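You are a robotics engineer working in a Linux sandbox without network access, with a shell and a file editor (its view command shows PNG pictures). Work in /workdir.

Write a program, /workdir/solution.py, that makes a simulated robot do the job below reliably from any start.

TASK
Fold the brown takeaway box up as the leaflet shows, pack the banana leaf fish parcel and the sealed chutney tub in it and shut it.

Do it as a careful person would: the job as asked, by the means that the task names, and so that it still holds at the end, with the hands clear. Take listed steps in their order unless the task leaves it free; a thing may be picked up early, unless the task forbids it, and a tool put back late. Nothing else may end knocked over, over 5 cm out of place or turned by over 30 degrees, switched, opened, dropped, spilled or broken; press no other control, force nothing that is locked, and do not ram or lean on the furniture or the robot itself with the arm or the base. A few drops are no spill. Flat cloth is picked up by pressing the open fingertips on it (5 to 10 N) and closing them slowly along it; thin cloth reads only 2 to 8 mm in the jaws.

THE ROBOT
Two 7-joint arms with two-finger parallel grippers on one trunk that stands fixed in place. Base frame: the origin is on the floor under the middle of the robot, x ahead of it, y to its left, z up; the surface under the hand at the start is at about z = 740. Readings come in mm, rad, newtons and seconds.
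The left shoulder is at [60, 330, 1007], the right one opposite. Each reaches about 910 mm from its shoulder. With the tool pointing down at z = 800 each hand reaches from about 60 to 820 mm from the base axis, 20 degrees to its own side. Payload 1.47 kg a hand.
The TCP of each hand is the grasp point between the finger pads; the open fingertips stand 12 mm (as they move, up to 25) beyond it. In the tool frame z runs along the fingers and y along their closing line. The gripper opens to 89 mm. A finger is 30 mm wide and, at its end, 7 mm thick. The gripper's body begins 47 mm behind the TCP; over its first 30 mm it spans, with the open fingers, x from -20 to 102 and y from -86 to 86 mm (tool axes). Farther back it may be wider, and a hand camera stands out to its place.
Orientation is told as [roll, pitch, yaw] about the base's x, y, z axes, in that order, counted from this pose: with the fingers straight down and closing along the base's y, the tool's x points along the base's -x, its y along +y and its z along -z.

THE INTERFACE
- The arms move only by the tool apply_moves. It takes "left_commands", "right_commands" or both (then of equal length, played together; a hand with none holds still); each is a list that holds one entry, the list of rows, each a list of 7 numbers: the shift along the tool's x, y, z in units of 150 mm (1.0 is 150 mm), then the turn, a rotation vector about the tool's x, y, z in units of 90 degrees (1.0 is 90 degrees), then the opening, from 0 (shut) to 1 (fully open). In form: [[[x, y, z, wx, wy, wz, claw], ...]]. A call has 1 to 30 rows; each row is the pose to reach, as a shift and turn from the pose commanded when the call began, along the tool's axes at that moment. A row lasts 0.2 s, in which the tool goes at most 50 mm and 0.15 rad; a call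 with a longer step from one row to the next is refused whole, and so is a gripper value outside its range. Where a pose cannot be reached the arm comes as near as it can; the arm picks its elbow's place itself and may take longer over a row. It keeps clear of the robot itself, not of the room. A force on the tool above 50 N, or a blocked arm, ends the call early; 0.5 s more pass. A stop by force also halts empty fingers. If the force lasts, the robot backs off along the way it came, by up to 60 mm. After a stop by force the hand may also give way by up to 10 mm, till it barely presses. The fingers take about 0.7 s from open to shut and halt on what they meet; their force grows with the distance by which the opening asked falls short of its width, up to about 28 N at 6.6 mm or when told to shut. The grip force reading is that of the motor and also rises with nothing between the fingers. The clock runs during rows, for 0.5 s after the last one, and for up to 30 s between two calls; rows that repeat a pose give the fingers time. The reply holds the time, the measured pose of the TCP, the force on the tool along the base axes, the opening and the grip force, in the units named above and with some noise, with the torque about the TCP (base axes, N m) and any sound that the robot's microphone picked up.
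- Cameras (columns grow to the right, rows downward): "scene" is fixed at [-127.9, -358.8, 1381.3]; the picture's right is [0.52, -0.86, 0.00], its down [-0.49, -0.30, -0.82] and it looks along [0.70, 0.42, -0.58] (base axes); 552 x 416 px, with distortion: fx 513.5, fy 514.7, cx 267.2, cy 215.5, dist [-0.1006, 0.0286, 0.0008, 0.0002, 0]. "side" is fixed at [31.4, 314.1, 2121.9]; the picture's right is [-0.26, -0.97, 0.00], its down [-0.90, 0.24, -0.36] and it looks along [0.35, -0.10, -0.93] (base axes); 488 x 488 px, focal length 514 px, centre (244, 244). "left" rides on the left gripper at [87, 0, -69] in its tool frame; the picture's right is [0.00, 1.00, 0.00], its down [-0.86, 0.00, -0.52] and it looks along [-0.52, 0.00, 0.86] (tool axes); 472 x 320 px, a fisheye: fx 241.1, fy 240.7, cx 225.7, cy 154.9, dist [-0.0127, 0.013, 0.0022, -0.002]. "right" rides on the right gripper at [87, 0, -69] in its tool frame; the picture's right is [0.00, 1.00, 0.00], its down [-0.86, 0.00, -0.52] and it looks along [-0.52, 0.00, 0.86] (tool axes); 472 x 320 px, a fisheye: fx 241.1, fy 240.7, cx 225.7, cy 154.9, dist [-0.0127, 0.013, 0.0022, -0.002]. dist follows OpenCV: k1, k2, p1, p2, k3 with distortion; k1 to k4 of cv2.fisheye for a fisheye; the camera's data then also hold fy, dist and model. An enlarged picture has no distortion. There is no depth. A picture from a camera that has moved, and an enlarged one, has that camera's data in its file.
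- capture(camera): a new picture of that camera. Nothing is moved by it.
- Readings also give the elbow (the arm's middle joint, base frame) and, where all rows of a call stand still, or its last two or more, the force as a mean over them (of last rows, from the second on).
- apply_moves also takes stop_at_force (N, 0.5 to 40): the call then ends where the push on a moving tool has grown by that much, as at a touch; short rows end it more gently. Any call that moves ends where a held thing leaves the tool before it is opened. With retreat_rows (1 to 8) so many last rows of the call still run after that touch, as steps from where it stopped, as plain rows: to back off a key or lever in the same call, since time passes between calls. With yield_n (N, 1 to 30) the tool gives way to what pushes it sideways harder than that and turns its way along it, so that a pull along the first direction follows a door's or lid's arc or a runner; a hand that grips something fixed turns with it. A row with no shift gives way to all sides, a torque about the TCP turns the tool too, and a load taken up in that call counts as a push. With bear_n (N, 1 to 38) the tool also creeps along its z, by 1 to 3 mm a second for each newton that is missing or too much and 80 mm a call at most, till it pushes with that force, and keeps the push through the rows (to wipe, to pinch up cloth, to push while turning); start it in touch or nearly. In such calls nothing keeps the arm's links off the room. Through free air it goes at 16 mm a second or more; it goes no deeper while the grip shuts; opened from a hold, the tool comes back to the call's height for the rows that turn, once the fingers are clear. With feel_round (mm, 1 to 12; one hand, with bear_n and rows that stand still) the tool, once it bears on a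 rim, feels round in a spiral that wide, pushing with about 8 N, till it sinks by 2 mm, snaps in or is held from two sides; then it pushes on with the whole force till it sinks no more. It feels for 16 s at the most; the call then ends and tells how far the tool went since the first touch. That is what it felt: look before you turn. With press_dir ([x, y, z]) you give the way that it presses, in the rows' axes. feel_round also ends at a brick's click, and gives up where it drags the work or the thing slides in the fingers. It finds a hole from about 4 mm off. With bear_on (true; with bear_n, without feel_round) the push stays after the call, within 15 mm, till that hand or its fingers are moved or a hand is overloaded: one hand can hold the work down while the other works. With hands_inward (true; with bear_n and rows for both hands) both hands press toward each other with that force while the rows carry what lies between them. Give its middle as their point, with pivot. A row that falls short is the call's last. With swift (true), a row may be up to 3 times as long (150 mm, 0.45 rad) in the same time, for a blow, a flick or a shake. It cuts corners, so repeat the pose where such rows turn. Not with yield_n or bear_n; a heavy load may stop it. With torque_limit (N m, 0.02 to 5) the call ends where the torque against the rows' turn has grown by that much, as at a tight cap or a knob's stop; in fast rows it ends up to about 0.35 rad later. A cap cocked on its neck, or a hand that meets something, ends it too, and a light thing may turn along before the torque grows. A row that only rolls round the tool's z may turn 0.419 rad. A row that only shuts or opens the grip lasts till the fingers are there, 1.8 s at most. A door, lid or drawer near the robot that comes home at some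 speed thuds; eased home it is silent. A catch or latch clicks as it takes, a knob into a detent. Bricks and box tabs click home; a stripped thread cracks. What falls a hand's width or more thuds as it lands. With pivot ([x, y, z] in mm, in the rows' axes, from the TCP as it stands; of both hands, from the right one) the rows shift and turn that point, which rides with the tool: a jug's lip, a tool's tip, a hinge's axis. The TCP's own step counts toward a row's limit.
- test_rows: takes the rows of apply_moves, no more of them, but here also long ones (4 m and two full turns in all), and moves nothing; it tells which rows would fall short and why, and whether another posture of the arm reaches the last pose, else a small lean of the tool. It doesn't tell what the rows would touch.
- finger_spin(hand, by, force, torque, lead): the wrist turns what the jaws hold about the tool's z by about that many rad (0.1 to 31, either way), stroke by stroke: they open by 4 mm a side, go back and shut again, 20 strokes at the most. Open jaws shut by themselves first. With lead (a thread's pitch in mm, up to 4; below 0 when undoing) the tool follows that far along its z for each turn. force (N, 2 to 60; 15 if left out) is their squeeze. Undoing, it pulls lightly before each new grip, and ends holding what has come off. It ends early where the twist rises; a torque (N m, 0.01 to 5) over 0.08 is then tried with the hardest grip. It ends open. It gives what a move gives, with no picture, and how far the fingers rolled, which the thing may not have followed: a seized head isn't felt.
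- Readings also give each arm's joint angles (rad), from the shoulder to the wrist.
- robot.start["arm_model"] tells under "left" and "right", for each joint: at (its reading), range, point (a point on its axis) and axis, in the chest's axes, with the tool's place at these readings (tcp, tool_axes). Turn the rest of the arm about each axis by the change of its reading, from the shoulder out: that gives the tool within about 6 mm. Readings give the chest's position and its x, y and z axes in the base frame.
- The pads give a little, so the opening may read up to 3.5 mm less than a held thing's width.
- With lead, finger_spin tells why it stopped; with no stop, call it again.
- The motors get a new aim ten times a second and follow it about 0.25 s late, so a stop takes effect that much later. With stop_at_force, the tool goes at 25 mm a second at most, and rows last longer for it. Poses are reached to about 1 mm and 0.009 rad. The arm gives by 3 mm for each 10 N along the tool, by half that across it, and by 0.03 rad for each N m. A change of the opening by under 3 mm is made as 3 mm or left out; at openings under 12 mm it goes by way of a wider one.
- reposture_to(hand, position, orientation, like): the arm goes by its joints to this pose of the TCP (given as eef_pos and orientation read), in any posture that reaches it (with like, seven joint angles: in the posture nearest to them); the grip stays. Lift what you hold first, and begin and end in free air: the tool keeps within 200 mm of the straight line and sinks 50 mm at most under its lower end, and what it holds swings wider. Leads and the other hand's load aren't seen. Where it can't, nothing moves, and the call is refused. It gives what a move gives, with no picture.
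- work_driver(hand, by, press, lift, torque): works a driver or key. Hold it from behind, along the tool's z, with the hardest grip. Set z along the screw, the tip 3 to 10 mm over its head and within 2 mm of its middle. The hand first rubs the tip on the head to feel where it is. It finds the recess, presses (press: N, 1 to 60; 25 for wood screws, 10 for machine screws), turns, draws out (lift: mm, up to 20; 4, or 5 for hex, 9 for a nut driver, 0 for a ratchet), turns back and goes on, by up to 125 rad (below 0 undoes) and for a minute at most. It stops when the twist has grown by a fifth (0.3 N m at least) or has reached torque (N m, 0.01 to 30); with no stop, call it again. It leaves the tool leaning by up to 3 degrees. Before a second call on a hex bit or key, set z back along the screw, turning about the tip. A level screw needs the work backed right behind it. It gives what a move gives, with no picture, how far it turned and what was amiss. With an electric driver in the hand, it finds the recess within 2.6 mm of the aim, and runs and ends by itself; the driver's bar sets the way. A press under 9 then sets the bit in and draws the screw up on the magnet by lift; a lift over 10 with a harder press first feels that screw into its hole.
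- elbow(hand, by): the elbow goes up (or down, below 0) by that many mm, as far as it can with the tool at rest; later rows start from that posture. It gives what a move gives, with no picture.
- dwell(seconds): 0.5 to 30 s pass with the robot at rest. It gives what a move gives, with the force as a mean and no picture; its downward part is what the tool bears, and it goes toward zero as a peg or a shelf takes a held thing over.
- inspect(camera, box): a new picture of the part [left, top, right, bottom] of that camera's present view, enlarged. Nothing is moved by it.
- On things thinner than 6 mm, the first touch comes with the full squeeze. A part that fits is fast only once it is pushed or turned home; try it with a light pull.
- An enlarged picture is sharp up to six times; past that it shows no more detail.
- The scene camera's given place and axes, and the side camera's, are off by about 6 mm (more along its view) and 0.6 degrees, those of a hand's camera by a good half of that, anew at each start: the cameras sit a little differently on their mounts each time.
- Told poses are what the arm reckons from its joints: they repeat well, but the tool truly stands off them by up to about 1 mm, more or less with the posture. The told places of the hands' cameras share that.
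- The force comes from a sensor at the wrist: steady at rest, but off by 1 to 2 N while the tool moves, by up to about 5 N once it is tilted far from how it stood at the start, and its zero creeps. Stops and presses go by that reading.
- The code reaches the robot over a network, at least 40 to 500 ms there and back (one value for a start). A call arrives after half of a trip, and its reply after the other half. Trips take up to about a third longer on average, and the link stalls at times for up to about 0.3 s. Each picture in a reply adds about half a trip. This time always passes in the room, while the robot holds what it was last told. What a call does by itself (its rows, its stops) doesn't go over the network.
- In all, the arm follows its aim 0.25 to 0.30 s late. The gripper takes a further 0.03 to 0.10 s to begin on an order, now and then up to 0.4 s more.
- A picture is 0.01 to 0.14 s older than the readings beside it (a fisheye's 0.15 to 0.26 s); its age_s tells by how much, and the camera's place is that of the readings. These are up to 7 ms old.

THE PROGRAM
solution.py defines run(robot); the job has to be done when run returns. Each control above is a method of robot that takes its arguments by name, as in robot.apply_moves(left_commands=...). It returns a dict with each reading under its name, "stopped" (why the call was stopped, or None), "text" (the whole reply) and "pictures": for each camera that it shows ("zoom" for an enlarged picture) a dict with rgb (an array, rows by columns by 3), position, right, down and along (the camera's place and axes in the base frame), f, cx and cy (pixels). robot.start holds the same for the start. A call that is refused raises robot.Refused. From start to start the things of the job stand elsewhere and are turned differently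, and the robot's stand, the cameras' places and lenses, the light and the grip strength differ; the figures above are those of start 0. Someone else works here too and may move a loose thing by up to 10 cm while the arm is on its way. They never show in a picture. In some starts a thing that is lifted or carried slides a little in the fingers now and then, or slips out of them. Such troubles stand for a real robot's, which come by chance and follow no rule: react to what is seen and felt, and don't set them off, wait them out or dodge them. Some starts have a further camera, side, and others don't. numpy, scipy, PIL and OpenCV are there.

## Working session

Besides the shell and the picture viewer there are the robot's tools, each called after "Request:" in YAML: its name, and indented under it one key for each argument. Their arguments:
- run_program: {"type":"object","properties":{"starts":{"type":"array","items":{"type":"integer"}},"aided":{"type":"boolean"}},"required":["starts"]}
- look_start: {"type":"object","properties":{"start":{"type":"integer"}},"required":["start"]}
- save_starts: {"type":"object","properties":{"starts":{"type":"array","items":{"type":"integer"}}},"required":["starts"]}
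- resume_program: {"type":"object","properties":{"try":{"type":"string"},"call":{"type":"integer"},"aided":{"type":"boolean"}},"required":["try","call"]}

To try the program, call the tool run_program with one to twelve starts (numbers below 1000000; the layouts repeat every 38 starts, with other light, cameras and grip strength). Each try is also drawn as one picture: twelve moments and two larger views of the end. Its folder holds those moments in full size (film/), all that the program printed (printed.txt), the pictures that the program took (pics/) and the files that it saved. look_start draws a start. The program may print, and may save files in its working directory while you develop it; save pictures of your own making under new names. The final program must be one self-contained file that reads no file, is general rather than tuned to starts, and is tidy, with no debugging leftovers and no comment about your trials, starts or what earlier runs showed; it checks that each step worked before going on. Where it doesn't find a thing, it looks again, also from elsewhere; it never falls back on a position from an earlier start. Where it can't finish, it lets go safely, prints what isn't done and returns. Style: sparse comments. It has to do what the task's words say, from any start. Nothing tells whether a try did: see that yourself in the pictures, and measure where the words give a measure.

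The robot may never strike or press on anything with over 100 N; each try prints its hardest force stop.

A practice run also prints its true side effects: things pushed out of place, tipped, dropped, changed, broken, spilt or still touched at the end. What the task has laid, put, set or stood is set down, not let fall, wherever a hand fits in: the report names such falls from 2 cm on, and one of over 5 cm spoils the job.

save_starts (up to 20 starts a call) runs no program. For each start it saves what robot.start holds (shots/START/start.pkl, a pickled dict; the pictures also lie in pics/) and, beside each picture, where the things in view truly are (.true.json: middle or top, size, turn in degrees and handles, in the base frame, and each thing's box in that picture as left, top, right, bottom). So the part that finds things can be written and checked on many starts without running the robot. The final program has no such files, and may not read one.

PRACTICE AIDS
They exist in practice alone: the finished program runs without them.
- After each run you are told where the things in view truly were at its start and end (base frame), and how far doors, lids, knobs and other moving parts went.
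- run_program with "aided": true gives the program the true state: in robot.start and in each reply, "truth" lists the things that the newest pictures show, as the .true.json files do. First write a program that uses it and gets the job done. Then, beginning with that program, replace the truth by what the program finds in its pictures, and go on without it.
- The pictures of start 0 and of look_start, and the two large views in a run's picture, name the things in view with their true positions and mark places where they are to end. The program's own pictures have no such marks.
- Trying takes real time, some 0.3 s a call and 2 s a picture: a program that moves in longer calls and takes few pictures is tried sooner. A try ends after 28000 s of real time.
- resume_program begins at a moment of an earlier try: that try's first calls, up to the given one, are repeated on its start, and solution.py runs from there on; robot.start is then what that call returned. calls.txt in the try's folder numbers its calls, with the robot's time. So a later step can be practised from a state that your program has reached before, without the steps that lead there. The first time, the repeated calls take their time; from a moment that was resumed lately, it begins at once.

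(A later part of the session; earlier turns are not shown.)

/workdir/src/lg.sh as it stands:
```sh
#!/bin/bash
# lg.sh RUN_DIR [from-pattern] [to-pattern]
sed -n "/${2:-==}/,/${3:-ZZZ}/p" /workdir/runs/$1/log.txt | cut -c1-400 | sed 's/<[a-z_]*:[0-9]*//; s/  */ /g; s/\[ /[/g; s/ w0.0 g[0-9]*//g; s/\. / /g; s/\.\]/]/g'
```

Request:
run_program:
  starts: [0,15,22,9]
  aided: true

```text
start 0: the program crashed; ended at 448 s after 132 calls; force stops 0; side effects: fish box is still touched; fish box inner is still touched; picture: runs/055_start0/film.png
truly, at the start (base frame, mm): brown takeaway box middle [445.0, 88.0, 741.0], turned -76.0 degrees; banana leaf fish parcel middle [596.0, -158.0, 758.0], turned -8.0 degrees; brown takeaway box inside top [447.0, 88.0, 743.0], turned -76.0 degrees; sealed chutney tub middle [582.0, -253.0, 760.0], turned -8.0 degrees; small steel tray middle [591.0, -194.0, 746.0], turned -8.0 degrees; brown takeaway box right side middle [474.0, -33.0, 741.0], turned to 0.0 degrees (shut 90.0, open 0.0); brown takeaway box right front ear middle [365.0, -60.0, 741.0], turned to -0.0 degrees (shut 90.0, open 0.0); brown takeaway box left side middle [415.0, 208.0, 741.0], turned to 0.0 degrees (shut 90.0, open 0.0); brown takeaway box left back ear middle [524.0, 234.0, 741.0], turned to 0.0 degrees (shut 90.0, open 0.0); brown takeaway box left front ear middle [306.0, 181.0, 741.0], turned to -0.0 degrees (shut 90.0, open 0.0); brown takeaway box right back ear middle [582.0, -7.0, 741.0], turned to 0.0 degrees (shut 90.0, open 0.0); brown takeaway box back wall middle [553.0, 114.0, 741.0], turned to -0.0 degrees (shut 90.0, open 0.0); brown takeaway box front wall middle [336.0, 61.0, 741.0], turned to -0.0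 degrees (shut 90.0, open 0.0); brown takeaway box wall top middle [309.0, 54.0, 741.0], turned to -0.0 degrees (shut 90.0, open 0.0); brown takeaway box inner wall middle [282.0, 48.0, 741.0], turned to -0.0 degrees (shut 90.0, open 0.0); brown takeaway box left lid wing middle [633.0, 251.0, 741.0], turned to 0.0 degrees (shut 90.0, open 0.0)
truly, at the end (base frame, mm): brown takeaway box middle [550.0, 79.0, 741.0], turned -90.0 degrees; banana leaf fish parcel middle [596.0, -158.0, 758.0], turned -8.0 degrees; brown takeaway box inside top [552.0, 79.0, 743.0], turned -90.0 degrees; sealed chutney tub middle [582.0, -253.0, 760.0], turned -8.0 degrees; brown takeaway box inner wall middle [432.0, 78.0, 807.0], turned to 11.0 degrees (shut 90.0, open 0.0); brown takeaway box left back ear middle [635.0, 150.0, 767.0], turned to 85.9 degrees (shut 90.0, open 0.0); brown takeaway box wall top middle [427.0, 78.0, 779.0], turned to 47.4 degrees (shut 90.0, open 0.0); brown takeaway box back wall middle [662.0, 79.0, 741.0], turned to 0.2 degrees (shut 90.0, open 0.0); brown takeaway box left side middle [550.0, 178.0, 767.0], turned to 89.3 degrees (shut 90.0, open 0.0); brown takeaway box front wall middle [445.0, 78.0, 759.0], turned to 42.9 degrees (shut 90.0, open 0.0); brown takeaway box right front ear middle [465.0, 8.0, 767.0], turned to 85.4 degrees (shut 90.0, open 0.0); brown takeaway box right back ear middle [636.0, 8.0, 767.0], turned to 86.3 degrees (shut 90.0, open 0.0); brown takeaway box left front ear middle [465.0, 148.0, 767.0], turned to 86.5 degrees (shut 90.0, open 0.0); brown takeaway box right side middle [551.0, -21.0, 767.0], turned to 88.8 degrees (shut 90.0, open 0.0); brown takeaway box lid middle [768.0, 80.0, 742.0], turned to -0.1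 degrees (shut 90.0, open 0.0); brown takeaway box left lid wing middle [771.0, 194.0, 742.0], turned to 0.1 degrees (shut 90.0, open 0.0)
truly, parts that move: brown takeaway box right side turns from 90 (shut) to 0 (open) degrees: 0 at the start, 0 to 150.4 on the way, 88.8 at the end; brown takeaway box right front ear turns from 90 (shut) to 0 (open) degrees: -0 at the start, -43.2 to 144.6 on the way, 85.4 at the end; brown takeaway box left side turns from 90 (shut) to 0 (open) degrees: 0 at the start, 0 to 150 on the way, 89.3 at the end; brown takeaway box left back ear turns from 90 (shut) to 0 (open) degrees: 0 at the start, -41.8 to 146.3 on the way, 85.9 at the end; brown takeaway box left front ear turns from 90 (shut) to 0 (open) degrees: -0 at the start, -41.8 to 146.7 on the way, 86.5 at the end; brown takeaway box right back ear turns from 90 (shut) to 0 (open) degrees: 0 at the start, -43.2 to 145.9 on the way, 86.3 at the end; brown takeaway box back wall turns from 90 (shut) to 0 (open) degrees: -0 at the start, -0.2 to 0.2 on the way, 0.2 at the end; brown takeaway box front wall turns from 90 (shut) to 0 (open) degrees: -0 at the start, -0 to 42.9 on the way, 42.9 at the end
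right ears: an ear is caught
right ears: an ear is caught
front wall: an arm could not follow its path
Traceback (most recent call last):
  File "solution.py", line 1144, in attempt
    return work()
  File "solution.py", line 977, in front_wall
    self.roll_front('right', 15)
    ~~~~~~~~~~~~~~~^^^^^^^^^^^^^
  File "solution.py", line 931, in roll_front
    self.rig.move(hand, [over(*angles) for angles in part], step=7)
    ~~~~~~~~~~~~~^^^^^^^^^^^^^^^^^^^^^^^^^^^^^^^^^^^^^^^^^^^^^^^^^^
  File "solution.py", line 209, in move
    if self.play({hand: waypoints}, **options):
       ~~~~~~~~~^^^^^^^^^^^^^^^^^^^^^^^^^^^^^^
  File "solution.py", line 1231, in _play
    try: return _play0(self,paths,*a,**k)
                ~~~~~~^^^^^^^^^^^^^^^^^^^
  File "solution.py", line 203, in play
    raise Failed('an arm could not follow its path')
<run_path>.Failed: an arm could not follow its path

During handling of the above exception, another exception occurred:

Traceback (most recent call last):
  File "solution.py", line 1169, in run
    job.attempt(*step)
    ~~~~~~~~~~~^^^^^^^
  File "solution.py", line 1255, in _att
    def _att(self,name,*a): L('==',name,'t=%.0f'%self.rig.last['time']); return _att0(self,name,*a)
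                                                                                ~~~~~^^^^^^^^^^^^^^
  File "solution.py", line 1147, in attempt
    self.back_off()
    ~~~~~~~~~~~~~^^
  File "solution.py", line 1260, in _back
    if _J['fails']>MAXFAIL: raise SystemError('dev stop')
                            ^^^^^^^^^^^^^^^^^^^^^^^^^^^^^
SystemError: dev stop

start 15: the program crashed; ended at 908 s after 295 calls; force stops 1, the hardest at 50 N; side effects: none; picture: runs/055_start15/film.png
truly, at the start (base frame, mm): brown takeaway box middle [458.0, 126.0, 741.0], turned 33.0 degrees; banana leaf fish parcel middle [515.0, -230.0, 758.0], turned 11.0 degrees; brown takeaway box inside top [457.0, 127.0, 743.0], turned 33.0 degrees; sealed chutney tub middle [535.0, -324.0, 760.0], turned 11.0 degrees; small steel tray middle [523.0, -266.0, 746.0], turned 11.0 degrees; brown takeaway box back wall middle [397.0, 220.0, 741.0], turned to -0.0 degrees (shut 90.0, open 0.0); brown takeaway box left side middle [353.0, 59.0, 741.0], turned to 0.0 degrees (shut 90.0, open 0.0); brown takeaway box right side middle [562.0, 193.0, 741.0], turned to -0.0 degrees (shut 90.0, open 0.0); brown takeaway box left back ear middle [293.0, 152.0, 741.0], turned to 0.0 degrees (shut 90.0, open 0.0); brown takeaway box right back ear middle [502.0, 286.0, 741.0], turned to 0.0 degrees (shut 90.0, open 0.0); brown takeaway box front wall middle [518.0, 31.0, 741.0], turned to -0.0 degrees (shut 90.0, open 0.0); brown takeaway box wall top middle [533.0, 8.0, 741.0], turned to -0.0 degrees (shut 90.0, open 0.0); brown takeaway box lid middle [340.0, 309.0, 741.0], turned to 0.0 degrees (shut 90.0, open 0.0); brown takeaway box left front ear middle [414.0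, -36.0, 741.0], turned to -0.0 degrees (shut 90.0, open 0.0); brown takeaway box right front ear middle [623.0, 98.0, 741.0], turned to -0.0 degrees (shut 90.0, open 0.0); brown takeaway box inner wall middle [548.0, -16.0, 741.0], turned to 0.0 degrees (shut 90.0, open 0.0)
truly, at the end (base frame, mm): brown takeaway box middle [406.0, 62.0, 741.0], turned -82.0 degrees; banana leaf fish parcel middle [414.0, 98.0, 757.0], turned 97.0 degrees; brown takeaway box inside top [407.0, 62.0, 743.0], turned -82.0 degrees; sealed chutney tub middle [424.0, 17.0, 759.0], turned 11.0 degrees; brown takeaway box wall top middle [323.0, 50.0, 792.0], turned to 85.3 degrees (shut 90.0, open 0.0); brown takeaway box front wall middle [320.0, 50.0, 767.0], turned to 89.4 degrees (shut 90.0, open 0.0); brown takeaway box inner wall middle [327.0, 51.0, 767.0], turned to 93.8 degrees (shut 90.0, open 0.0); brown takeaway box left front ear middle [313.0, 120.0, 767.0], turned to 89.6 degrees (shut 90.0, open 0.0); brown takeaway box right front ear middle [333.0, -19.0, 767.0], turned to 89.6 degrees (shut 90.0, open 0.0); brown takeaway box left side middle [392.0, 160.0, 767.0], turned to 89.1 degrees (shut 90.0, open 0.0); brown takeaway box right side middle [419.0, -37.0, 767.0], turned to 89.1 degrees (shut 90.0, open 0.0); brown takeaway box lid flap middle [555.0, 82.0, 947.0], turned to 52.3 degrees (shut 90.0, open 0.0); brown takeaway box lid middle [549.0, 82.0, 852.0], turned to 37.8 degrees (shut 90.0, open 0.0); brown takeaway box left back ear middle [480.0, 144.0, 767.0], turned to 85.9 degrees (shut 90.0, open 0.0); brown takeaway box right back ear middle [499.0, 3.0, 767.0], turned to 86.6 degrees (shut 90.0, open 0.0); brown takeaway box back wall middle [511.0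, 76.0, 757.0], turned to 38.6 degrees (shut 90.0, open 0.0)
truly, parts that move: brown takeaway box back wall turns from 90 (shut) to 0 (open) degrees: -0 at the start, -1.5 to 90.5 on the way, 38.6 at the end; brown takeaway box left side turns from 90 (shut) to 0 (open) degrees: 0 at the start, 0 to 148.8 on the way, 89.1 at the end; brown takeaway box right side turns from 90 (shut) to 0 (open) degrees: -0 at the start, -0 to 146.9 on the way, 89.1 at the end; brown takeaway box left back ear turns from 90 (shut) to 0 (open) degrees: 0 at the start, -36.8 to 144.9 on the way, 85.9 at the end; brown takeaway box right back ear turns from 90 (shut) to 0 (open) degrees: 0 at the start, -28.1 to 146 on the way, 86.6 at the end; brown takeaway box front wall turns from 90 (shut) to 0 (open) degrees: -0 at the start, -0 to 90.6 on the way, 89.4 at the end; brown takeaway box wall top turns from 90 (shut) to 0 (open) degrees: -0 at the start, -0 to 98.4 on the way, 85.3 at the end; brown takeaway box lid turns from 90 (shut) to 0 (open) degrees: 0 at the start, -8.1 to 71.6 on the way, 37.8 at the end
lid: the lid is caught
lid: the lid is caught
lid: the right hand was stopped: stopped in row 4 (right hand): the force on the tool passed its limit at 50 N (the readings are from after the stop); the commanded pose is now the measured one
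Traceback (most recent call last):
  File "solution.py", line 1144, in attempt
    return work()
  File "solution.py", line 1030, in lid
    move('right', [stop(-100, 30), stop(-95.5, 30)], step=25)
    ~~~~^^^^^^^^^^^^^^^^^^^^^^^^^^^^^^^^^^^^^^^^^^^^^^^^^^^^^
  File "solution.py", line 210, in move
    raise Failed(f'the {hand} hand was stopped: ' + self.last['stopped'])
<run_path>.Failed: the right hand was stopped: stopped in row 4 (right hand): the force on the tool passed its limit at 50 N (the readings are from after the stop); the commanded pose is now the measured one

During handling of the above exception, another exception occurred:

Traceback (most recent call last):
  File "solution.py", line 1169, in run
    job.attempt(*step)
    ~~~~~~~~~~~^^^^^^^
  File "solution.py", line 1255, in _att
    def _att(self,name,*a): L('==',name,'t=%.0f'%self.rig.last['time']); return _att0(self,name,*a)
                                                                                ~~~~~^^^^^^^^^^^^^^
  File "solution.py", line 1147, in attempt
    self.back_off()
    ~~~~~~~~~~~~~^^
  File "solution.py", line 1260, in _back
    if _J['fails']>MAXFAIL: raise SystemError('dev stop')
                            ^^^^^^^^^^^^^^^^^^^^^^^^^^^^^
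SystemError: dev stop

start 22: the program crashed; ended at 415 s after 137 calls; force stops 1, the hardest at 50 N; side effects: fish box is still touched; picture: runs/055_start22/film.png
truly, at the start (base frame, mm): brown takeaway box middle [522.0, 165.0, 741.0], turned -87.0 degrees; banana leaf fish parcel middle [359.0, -66.0, 758.0], turned 22.0 degrees; brown takeaway box inside top [524.0, 165.0, 743.0], turned -87.0 degrees; sealed chutney tub middle [395.0, -155.0, 760.0], turned 22.0 degrees; small steel tray middle [372.0, -100.0, 746.0], turned 22.0 degrees; brown takeaway box right front ear middle [417.0, 35.0, 741.0], turned to -0.0 degrees (shut 90.0, open 0.0); brown takeaway box right side middle [529.0, 41.0, 741.0], turned to 0.0 degrees (shut 90.0, open 0.0); brown takeaway box front wall middle [411.0, 159.0, 741.0], turned to -0.0 degrees (shut 90.0, open 0.0); brown takeaway box wall top middle [382.0, 157.0, 741.0], turned to -0.0 degrees (shut 90.0, open 0.0); brown takeaway box left front ear middle [403.0, 283.0, 741.0], turned to -0.0 degrees (shut 90.0, open 0.0); brown takeaway box inner wall middle [355.0, 156.0, 741.0], turned to -0.0 degrees (shut 90.0, open 0.0); brown takeaway box right back ear middle [640.0, 47.0, 741.0], turned to 0.0 degrees (shut 90.0, open 0.0); brown takeaway box left side middle [516.0, 289.0, 741.0], turned to 0.0 degrees (shut 90.0, open 0.0); brown takeaway box back wall middle [634.0, 171.0, 741.0], turned to -0.0 degrees (shut 90.0, open 0.0); brown takeaway box left back ear middle [627.0, 294.0, 741.0], turned to 0.0 degrees (shut 90.0, open 0.0); brown takeaway box right lid wing middle [750.0, 63.0, 741.0], turned to 0.0 degrees (shut 90.0, open 0.0)
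truly, at the end (base frame, mm): brown takeaway box middle [464.0, 141.0, 741.0], turned -85.0 degrees; banana leaf fish parcel middle [359.0, -66.0, 758.0], turned 22.0 degrees; brown takeaway box inside top [466.0, 141.0, 743.0], turned -85.0 degrees; sealed chutney tub middle [395.0, -155.0, 760.0], turned 22.0 degrees; brown takeaway box left back ear middle [544.0, 219.0, 767.0], turned to 84.9 degrees (shut 90.0, open 0.0); brown takeaway box back wall middle [576.0, 150.0, 741.0], turned to 0.2 degrees (shut 90.0, open 0.0); brown takeaway box wall top middle [348.0, 132.0, 784.0], turned to 57.0 degrees (shut 90.0, open 0.0); brown takeaway box left side middle [456.0, 240.0, 767.0], turned to 88.9 degrees (shut 90.0, open 0.0); brown takeaway box front wall middle [362.0, 133.0, 761.0], turned to 51.8 degrees (shut 90.0, open 0.0); brown takeaway box inner wall middle [368.0, 133.0, 803.0], turned to 31.5 degrees (shut 90.0, open 0.0); brown takeaway box right back ear middle [556.0, 77.0, 767.0], turned to 83.9 degrees (shut 90.0, open 0.0); brown takeaway box right front ear middle [386.0, 64.0, 767.0], turned to 87.3 degrees (shut 90.0, open 0.0); brown takeaway box left front ear middle [374.0, 204.0, 767.0], turned to 87.5 degrees (shut 90.0, open 0.0); brown takeaway box right side middle [472.0, 42.0, 767.0], turned to 88.2 degrees (shut 90.0, open 0.0); brown takeaway box lid middle [682.0, 159.0, 742.0], turned to -0.1 degrees (shut 90.0, open 0.0); brown takeaway box left lid wing middle [676.0, 273.0, 742.0], turned to 0.0 degrees (shut 90.0, open 0.0)
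truly, parts that move: brown takeaway box right front ear turns from 90 (shut) to 0 (open) degrees: -0 at the start, -36.9 to 148.6 on the way, 87.3 at the end; brown takeaway box right side turns from 90 (shut) to 0 (open) degrees: 0 at the start, 0 to 148.8 on the way, 88.2 at the end; brown takeaway box front wall turns from 90 (shut) to 0 (open) degrees: -0 at the start, -0 to 90.5 on the way, 51.8 at the end; brown takeaway box wall top turns from 90 (shut) to 0 (open) degrees: -0 at the start, -0 to 98.3 on the way, 57 at the end; brown takeaway box left front ear turns from 90 (shut) to 0 (open) degrees: -0 at the start, -41.8 to 148 on the way, 87.5 at the end; brown takeaway box inner wall turns from 90 (shut) to 0 (open) degrees: -0 at the start, -0 to 57.4 on the way, 31.5 at the end; brown takeaway box right back ear turns from 90 (shut) to 0 (open) degrees: 0 at the start, -36.8 to 142.7 on the way, 83.9 at the end; brown takeaway box left side turns from 90 (shut) to 0 (open) degrees: 0 at the start, 0 to 150 on the way, 88.9 at the end
front wall: the right hand was stopped: stopped in row 10 (left hand): the force on the tool passed its limit at 50 N (the readings are from after the stop); the commanded pose is now the measured one
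front wall: the edge is not where it should be
front wall: the edge is not where it should be
Traceback (most recent call last):
  File "solution.py", line 1144, in attempt
    return work()
  File "solution.py", line 977, in front_wall
    self.roll_front('right', 15)
    ~~~~~~~~~~~~~~~^^^^^^^^^^^^^
  File "solution.py", line 906, in roll_front
    expect(self.force(hand)[1] < -4, 'the edge is not where it should be')
    ~~~~~~^^^^^^^^^^^^^^^^^^^^^^^^^^^^^^^^^^^^^^^^^^^^^^^^^^^^^^^^^^^^^^^^
  File "solution.py", line 676, in expect
    raise Failed(trouble)
<run_path>.Failed: the edge is not where it should be

During handling of the above exception, another exception occurred:

Traceback (most recent call last):
  File "solution.py", line 1169, in run
    job.attempt(*step)
    ~~~~~~~~~~~^^^^^^^
  File "solution.py", line 1255, in _att
    def _att(self,name,*a): L('==',name,'t=%.0f'%self.rig.last['time']); return _att0(self,name,*a)
                                                                                ~~~~~^^^^^^^^^^^^^^
  File "solution.py", line 1147, in attempt
    self.back_off()
    ~~~~~~~~~~~~~^^
  File "solution.py", line 1260, in _back
    if _J['fails']>MAXFAIL: raise SystemError('dev stop')
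                            ^^^^^^^^^^^^^^^^^^^^^^^^^^^^^
SystemError: dev stop

start 9: the program crashed; ended at 491 s after 153 calls; force stops 0; side effects: fish box is still touched; picture: runs/055_start9/film.png
truly, at the start (base frame, mm): brown takeaway box middle [529.0, 219.0, 741.0], turned -123.0 degrees; banana leaf fish parcel middle [551.0, -130.0, 758.0], turned 92.0 degrees; brown takeaway box inside top [531.0, 218.0, 743.0], turned -123.0 degrees; sealed chutney tub middle [647.0, -126.0, 760.0], turned 92.0 degrees; small steel tray middle [587.0, -129.0, 746.0], turned 92.0 degrees; brown takeaway box right front ear middle [367.0, 178.0, 741.0], turned to -0.0 degrees (shut 90.0, open 0.0); brown takeaway box right back ear middle [554.0, 55.0, 741.0], turned to 0.0 degrees (shut 90.0, open 0.0); brown takeaway box front wall middle [436.0, 281.0, 741.0], turned to -0.0 degrees (shut 90.0, open 0.0); brown takeaway box wall top middle [412.0, 297.0, 741.0], turned to -0.0 degrees (shut 90.0, open 0.0); brown takeaway box inner wall middle [389.0, 312.0, 741.0], turned to -0.0 degrees (shut 90.0, open 0.0); brown takeaway box right lid wing middle [651.0, 2.0, 741.0], turned to 0.0 degrees (shut 90.0, open 0.0); brown takeaway box right side middle [461.0, 116.0, 741.0], turned to 0.0 degrees (shut 90.0, open 0.0); brown takeaway box left front ear middle [504.0, 385.0, 741.0], turned to -0.0 degrees (shut 90.0, open 0.0); brown takeaway box left side middle [598.0, 323.0, 741.0], turned to 0.0 degrees (shut 90.0, open 0.0); brown takeaway box back wall middle [623.0, 158.0, 741.0], turned to -0.0 degrees (shut 90.0, open 0.0); brown takeaway box lid middle [711.0, 99.0, 741.0], turned to 0.0 degrees (shut 90.0, open 0.0)
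truly, at the end (base frame, mm): brown takeaway box middle [551.0, 77.0, 741.0], turned -91.0 degrees; banana leaf fish parcel middle [551.0, -130.0, 758.0], turned 92.0 degrees; brown takeaway box inside top [552.0, 77.0, 743.0], turned -91.0 degrees; sealed chutney tub middle [647.0, -126.0, 760.0], turned 92.0 degrees; brown takeaway box left back ear middle [637.0, 147.0, 767.0], turned to 85.5 degrees (shut 90.0, open 0.0); brown takeaway box back wall middle [662.0, 76.0, 741.0], turned to 0.2 degrees (shut 90.0, open 0.0); brown takeaway box wall top middle [434.0, 78.0, 784.0], turned to 54.9 degrees (shut 90.0, open 0.0); brown takeaway box left side middle [552.0, 176.0, 767.0], turned to 89.3 degrees (shut 90.0, open 0.0); brown takeaway box front wall middle [449.0, 78.0, 761.0], turned to 52.0 degrees (shut 90.0, open 0.0); brown takeaway box right back ear middle [636.0, 3.0, 768.0], turned to 85.1 degrees (shut 90.0, open 0.0); brown takeaway box inner wall middle [459.0, 78.0, 792.0], turned to 61.4 degrees (shut 90.0, open 0.0); brown takeaway box right front ear middle [464.0, 6.0, 768.0], turned to 85.3 degrees (shut 90.0, open 0.0); brown takeaway box left front ear middle [467.0, 148.0, 767.0], turned to 86.8 degrees (shut 90.0, open 0.0); brown takeaway box right side middle [550.0, -24.0, 767.0], turned to 86.8 degrees (shut 90.0, open 0.0); brown takeaway box lid middle [769.0, 74.0, 742.0], turned to -0.1 degrees (shut 90.0, open 0.0); brown takeaway box left lid wing middle [773.0, 188.0, 742.0], turned to 0.0 degrees (shut 90.0, open 0.0)
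truly, parts that move: brown takeaway box right front ear turns from 90 (shut) to 0 (open) degrees: -0 at the start, -25.1 to 144.1 on the way, 85.3 at the end; brown takeaway box right back ear turns from 90 (shut) to 0 (open) degrees: 0 at the start, -25.1 to 144.1 on the way, 85.1 at the end; brown takeaway box front wall turns from 90 (shut) to 0 (open) degrees: -0 at the start, -0 to 90.6 on the way, 52 at the end; brown takeaway box wall top turns from 90 (shut) to 0 (open) degrees: -0 at the start, -0 to 98.4 on the way, 54.9 at the end; brown takeaway box inner wall turns from 90 (shut) to 0 (open) degrees: -0 at the start, -0 to 104.1 on the way, 61.4 at the end; brown takeaway box right lid wing turns from 90 (shut) to 0 (open) degrees: 0 at the start, 0 to 0 on the way, 0 at the end; brown takeaway box right side turns from 90 (shut) to 0 (open) degrees: 0 at the start, 0 to 145.2 on the way, 86.8 at the end; brown takeaway box left front ear turns from 90 (shut) to 0 (open) degrees: -0 at the start, -41.7 to 145.1 on the way, 86.8 at the end
front wall: the inner wall is not down
front wall: the edge is not where it should be
front wall: the edge is not where it should be
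Traceback (most recent call last):
  File "solution.py", line 1144, in attempt
    return work()
  File "solution.py", line 977, in front_wall
    self.roll_front('right', 15)
    ~~~~~~~~~~~~~~~^^^^^^^^^^^^^
  File "solution.py", line 906, in roll_front
    expect(self.force(hand)[1] < -4, 'the edge is not where it should be')
    ~~~~~~^^^^^^^^^^^^^^^^^^^^^^^^^^^^^^^^^^^^^^^^^^^^^^^^^^^^^^^^^^^^^^^^
  File "solution.py", line 676, in expect
    raise Failed(trouble)
<run_path>.Failed: the edge is not where it should be

During handling of the above exception, another exception occurred:

Traceback (most recent call last):
  File "solution.py", line 1169, in run
    job.attempt(*step)
    ~~~~~~~~~~~^^^^^^^
  File "solution.py", line 1255, in _att
    def _att(self,name,*a): L('==',name,'t=%.0f'%self.rig.last['time']); return _att0(self,name,*a)
                                                                                ~~~~~^^^^^^^^^^^^^^
  File "solution.py", line 1147, in attempt
    self.back_off()
    ~~~~~~~~~~~~~^^
  File "solution.py", line 1260, in _back
    if _J['fails']>MAXFAIL: raise SystemError('dev stop')
                            ^^^^^^^^^^^^^^^^^^^^^^^^^^^^^
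SystemError: dev stop
```

```bash
cd /workdir; cat >> src/x_log.py <<'E'
_run0=run
def run(robot):
    try: _run0(robot)
    except SystemError: pass
E
src/lg.sh 055_start0 '== right ears' | cut -c1-420 | grep -v "hold:"; echo; src/lg.sh 055_start22 '== front' | grep -v "hold:" | head -34
```

```text
== right ears t=229
 234 ears:886 L[-62.5 -1.7 69.6] F[0.3 -0.1 0.2] R[141.3 -96 80.2] F[0.1 0.5 0.2] el -3(-0.3,2.0) -16(0.6,2.3)
 244 ears:890 L[-62.7 1.9 2.7] F[0.5 5.4 26.7] R[55.4 -60.9 14.1] F[-3.9 -7.4 1.2] 
 FAILED an ear is caught
 246 back_off:1135 L[-62.4 1.9 2.7] F[1 4.8 26.6] R[59.7 -55.5 83.6] F[-0.4 0 -0.2] 
 251 back_off:1135 L[-63.2 -0 79.8] F[0.2 -0 -0.1] 
 256 look:745 el -32(-0.3,2.2) 73(-0.2,1.4)
 fit #9 [455.5 85.9 -83.1] sup 2 moved [26.2 7.1 6.9] err [1.5 5.9 -5.7] LBE=86 LFE=86 LS=89 RBE=-20 RFE=94 RS=94 
 fit #9 [454.8 78.5 -77.3] sup 32 moved [2.8 -15.5 2.7] err [0.8 -1.5 0 ] LBE=86 LFE=86 LS=89 RBE=-20 RFE=94 RS=94 
 260 ears:886 L[-63.1 -1.1 69 ] F[0.3 0 0.1] R[141.2 -95.4 80 ] F[0.3 0.4 0 ] el -5(-0.3,2.2) 2(0.4,2.0)
 270 ears:890 L[-62 3 2.8] F[1.9 7.2 23.3] R[56.5 -61.8 11.2] F[-2.6 -8.6 -0.8] 
 FAILED an ear is caught
 273 back_off:1135 L[-61.8 2.9 2.8] F[2 6.9 23.1] R[59.7 -56.1 83.9] F[-0.1 0.2 -0.1] 
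 277 back_off:1135 L[-62.6 1.4 80 ] F[0.2 -0.1 0 ] 
 282 look:745 el -38(-0.3,2.4) 75(-0.2,1.4)
 fit #10 [477 87.4 -66.4] sup 32 moved [22.2 8.9 10.9] err [0 2.4 0.1] LBE=86 LFE=86 LS=89 RBE=-20 RFE=55 RS=82 
 carry [430 80 -90] ('left', -99, 0, 0) edge 298 outline -25 hand 37
 293 arrange:807 L[-100.3 -0.6 73.9] F[0.2 -0.1 0.2] w40.0 g0 R[386.8 -382.8 299.6] F[0.1 0.5 0.1] el 0(-0.3,-2.3) 75(-0.2,1.4)
 295 pinch:786 L[-100.1 -1.3 19.2] F[0.1 0.1 -0.1] w40.0 g0 
 297 pinch:787 L[-99.9 -1.4 18.5] F[0.5 -0.1 0.2] w2.8 g26 
 303 arrange:809 L[-103.4 -7.8 18.2] F[0.3 -0.3 -0.2] w2.8 g24 
 306 unpinch:791 L[-99.9 -1.4 78.5] F[0 0.2 0 ] w33.9 g0 
 316 look:745 el -20(-0.1,2.3) 75(-0.2,1.4)
 fit #11 [429.3 80.4 -90 ] sup 36 moved [-0.7 0.4 -0 ] err [1.3 0.4 -0 ] LBE=86 LFE=86 LS=89 RBE=-20 RFE=54 RS=82 
 322 ears:886 L[-61.5 0.3 69.9] F[0.4 0.2 0.1] R[142.7 -95.1 78.2] F[0 -0.1 0 ] el -1(-0.1,2.0) -19(0.7,2.3)
 333 ears:890 L[-61.1 1 2.5] F[1.2 1.4 26.5] R[59.4 -56.1 12.6] F[-0.6 0.3 -0.3] 
 342 wait L[-61.1 1.1 2.7] F[1.1 1.3 26.5] R[59.3 -55.9 12.7] F[-0.6 0.4 -0.3]
 344 ears:894 L[-61.1 1.1 2.7] F[0.9 1.5 25.8] R[68 -108.1 79.1] F[0.3 0.1 -0.5] 
 352 ears:890 L[-61.1 1.1 2.7] F[0.9 1.4 26.7] R[59.3 54 13.1] F[-0.7 0.3 0.2] 
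 361 wait L[-61.1 1 2.7] F[1 1.2 26.8] R[59.4 53.9 13.1] F[-0.6 0.3 0.2]
 364 ears:894 L[-61.1 1.1 2.7] F[0.5 -0.6 28.2] R[67.4 106.3 79.3] F[-0.4 0.3 0.1] 
 368 ears:897 L[-61.2 1.1 2.7] F[0 -0.6 28.4] R[128.9 -1.3 29 ] F[-0.2 0.1 0.2] 
 375 look:745 el -18(-0.1,2.3) 38(-0.1,1.3)
 fit #12 [429.2 79.9 -90 ] sup 35 moved [-0.1 -0.4 0 ] err [1.2 -0.1 0 ] LBE=86 LFE=86 LS=89 RBE=86 RFE=85 RS=89 
== front wall t=375
 carry [550 80 -90] ('left', -99, 0, 0) edge 298 outline 34 hand 21
 386 arrange:807 L[-98.8 0.8 74.6] F[0 0.1 0.3] w39.5 g0 R[499.8 -148.8 298.9] F[0.5 0.2 0.2] el 2(-0.3,-2.8) 38(-0.1,1.3)
 388 pinch:786 L[-98.9 1 19.6] F[0.1 -0 0.3] w39.5 g0 
 390 pinch:787 L[-98.9 1 19.1] F[0.3 0.4 0.1] w2.8 g25 
 396 arrange:809 L[-98.5 121.5 19.6] F[0.1 -0.1 0 ] w2.8 g25 
 398 unpinch:791 L[-98.2 0.1 79.7] F[0.2 0.1 -0.4] w33.9 g0 
 409 look:745 el -80(-0.8,1.9) 37(-0.1,1.3)
 !! ['left hand out of reach, approached as far as the arm can: row 1'] [0.796, 0.808, -0.469, 0.944, 0.098, 1.559, 2.004] [-0.215, -0.841, -0.108, 2.433, -0.079, 1.55, 1.281]
 410 elbow left el -55(-0.5,2.0) 37(-0.1,1.3) [0.4 0.2 0.7]
 fit #13 [549.9 78.7 -90 ] sup 53 moved [-0.1 -1.3 0 ] err [0.9 -0.3 0 ] LBE=86 LFE=86 LS=89 RBE=86 RFE=85 RS=89 
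 422 front_wall:975 L[-34.3 50.1 80.3] F[0.2 0.4 0.3] R[14.2 -217.3 79.5] F[-0.3 0.6 -0.2] el -33(-0.4,1.7) -15(-0.3,-2.2)
 429 touch_down:763 L[-34.2 50.8 2.8] F[0.5 0.2 26.4] R[14.5 -217.5 -0 ] F[2.3 -1.5 4.5] 
 431 roll_front:905 L[-34.3 51 2.8] F[0.8 1.2 25.9] R[14.3 -207.3 -0 ] F[2.2 -11.9 7.4] 
 434 roll_front:921 L[-34.2 51.3 2.8] F[0.9 0.6 26.3] R[15.3 -194.6 47.1] F[0.3 -4.5 0 ] 
 439 wait L[-34.3 51.8 3 ] F[0.8 0.8 26.2] R[15.3 -194.1 47.7] F[-0.1 -4 -0.1]
 441 roll_front:924 L[-34.3 51.8 3 ] F[0.8 0.4 26.6] R[14.6 -216.8 2.4] F[-0.2 0.6 -0.4] 
 446 roll_front:926 L[-34.4 52.1 3 ] F[0.7 1.4 25.9] R[13.3 -137.8 74.4] F[-0.3 -3.3 2.3] 
 !! ['right hand out of reach, approached as far as the arm can: row 2 (row 2: the arm would meet the other arm; short by 5.0 mm and 0.0 rad)'] [0.588, 0.852, -0.344, 1.395, 0.37, 1.183, 1.714] [1.082, 0.372, -0.267, 1.95, 0.134, 0.836, -2.405]
 448 roll_front:931 L[-34.4 52.1 3 ] F[0.7 1.2 25.9] R[13.6 -132.4 77.8] F[-0.3 -3.2 1 ] 
 FAILED an arm could not follow its path

== front wall t=265
 carry [450 140 -86] ('left', -99, 0, 180) edge 198 outline 23 hand 97
 270 arrange:807 L[-99.3 0 73.4] F[-0.1 -0.2 -0.1] w40.0 g0 R[630.1 -138.9 298.8] F[0.2 -0.1 -0.1] el 14(-0.3,0.1) 80(-0.2,1.4)
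 272 pinch:786 L[-98.5 -0.7 18.8] F[0.1 -0.2 -0.4] w40.0 g0 
 274 pinch:787 L[-98.6 -0.4 19.3] F[0 -0.2 -0.2] w2.7 g25 
 280 arrange:809 L[-29.3 22.6 19.4] F[-0.1 -0.4 -0.2] w2.7 g25 
 282 unpinch:791 L[-99.3 -0.9 79.7] F[0.2 -0.1 -0.2] w34.0 g0 
 286 look:745 el -16(-0.0,2.2) 80(-0.2,1.4)
 fit #10 [449.4 139.7 -86.2] sup 54 moved [-0.6 -0.3 -0.2] err [1.4 -0.3 -0.3] LBE=85 LFE=87 LS=89 RBE=84 RFE=87 RS=88 
 296 front_wall:975 L[-34.4 49 78.9] F[0.4 -0.2 0.3] R[15.8 -215.3 80.7] F[0.1 -0.1 0 ] el -4(-0.1,1.8) -21(-0.4,-2.1)
 303 touch_down:763 L[-34.5 49.2 2.9] F[-0.4 -0.8 24.9] R[15.4 -216 -0.1] F[1.3 -0.3 1.9] 
 304 roll_front:905 L[-34.8 49.7 2.8] F[-0.2 1 23.6] R[15.6 -207.3 -0.1] F[3.2 -14.1 5.5] 
 308 roll_front:921 L[-34.7 50.4 2.8] F[0 1.7 23.3] R[16 -193.3 48.8] F[1.6 -4.9 0.3] 
 312 wait L[-34.7 50.4 2.9] F[0.1 1.9 23.1] R[16.2 -192.9 49.5] F[1.3 -5.1 0.6]
 314 roll_front:924 L[-34.7 50.4 2.8] F[0 1.7 23.6] R[15.3 -216.2 3.8] F[0.4 0.5 -0.1] 
 319 roll_front:926 L[-34.7 50.6 2.9] F[0.1 2.1 23.3] R[14.3 -136.8 75.2] F[-0.3 -3.5 1.3] 
 321 roll_front:931 L[-34.7 50.6 2.8] F[0.1 2 23.4] R[15.5 -73.8 86.5] F[1 -1.6 0.1] 
 323 roll_front:931 L[-34.7 50.5 2.9] F[0 1.9 23.4] R[15.2 -58 66.9] F[0.6 -0.9 3 ] 
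 324 roll_front:931 L[-34.7 50.5 2.9] F[0.1 2 23.3] R[14.1 -43.2 47.8] F[0.3 -1.9 6.3] 
 326 roll_front:931 L[-34.7 50.5 2.9] F[0 2.1 23.2] R[14.4 -37.6 30.3] F[-0.1 1.6 5.7] 
 327 roll_front:931 L[-34.7 50.5 2.8] F[0 1.7 23.8] R[15.3 -47.3 17.5] F[0.1 2.9 3.4] 
 334 wait L[-34.7 50.4 2.8] F[-0 1.5 23.5] R[15.3 -47.8 16.7] F[0.2 2.6 2.9]
 335 roll_front:935 L[-34.7 50.3 2.8] F[0 1.6 23.5] R[16.2 -94.4 125.3] F[0.6 -0.1 -0.3] 
 337 clamp_front:951 L[-34.6 50.3 2.8] F[0.1 1.4 23.8] R[40 -199.1 130.2] F[0.1 -0.1 0 ] 
 346 clamp_front:952 L[-34.7 50.2 2.8] F[0.1 1.4 23.5] R[20.5 -91.9 115 ] F[-0.2 1.5 -0.5] w85.7 g0 el -11(-0.1,1.8) -112(-1.1,2.7)
 347 clamp_front:953 L[-34.7 50.2 2.8] F[0.3 1.4 23.4] R[20.5 -91.8 45.1] F[-0 1.5 -0.3] w85.7 g0 
 !! ['stopped in row 10 (left hand): the force on the tool passed its limit at 50 N (the readings are from after the stop); the commanded pose is now the measured one']
 350 clamp_front:954 L[-35.7 53.2 4.1] F[0.3 0.5 3.1] R[19.4 -58.9 51.6] F[0.7 0.7 0.3] w48.5 g0 
 FAILED the right hand was stopped: stopped in row 10 (left hand): the force on the tool passed its limit at 50 N (the readings are from after the stop); the commanded pose is now the measured one
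 353 back_off:1135 L[-35.9 53 4.1] F[0.2 0.1 3.5] R[19.8 -62.2 124.3] F[-0 1.5 -0.6] w68.3 g0 
 356 back_off:1135 L[-36.1 52.5 81 ] F[0.3 -0.2 0.1] 
 361 look:745 el -17(-0.1,2.2) 284(-0.6,2.3)
 fit #11 [468.5 141.7 -85.5] sup 36 moved [19.1 2 0.7] err [4.5 0.7 -0.1] FW=51 IW=31 LBE=84 LFE=87 LS=88 RBE=84 RFE=87 RS=88 WT=57 
 371 front_wall:975 L[-35.2 49.8 79.2] F[0.7 -0.5 0.5] R[15.8 -215.2 80 ] F[0.2 0.1 -0.3] el -8(-0.1,1.8) 235(-1.6,-1.3)
```

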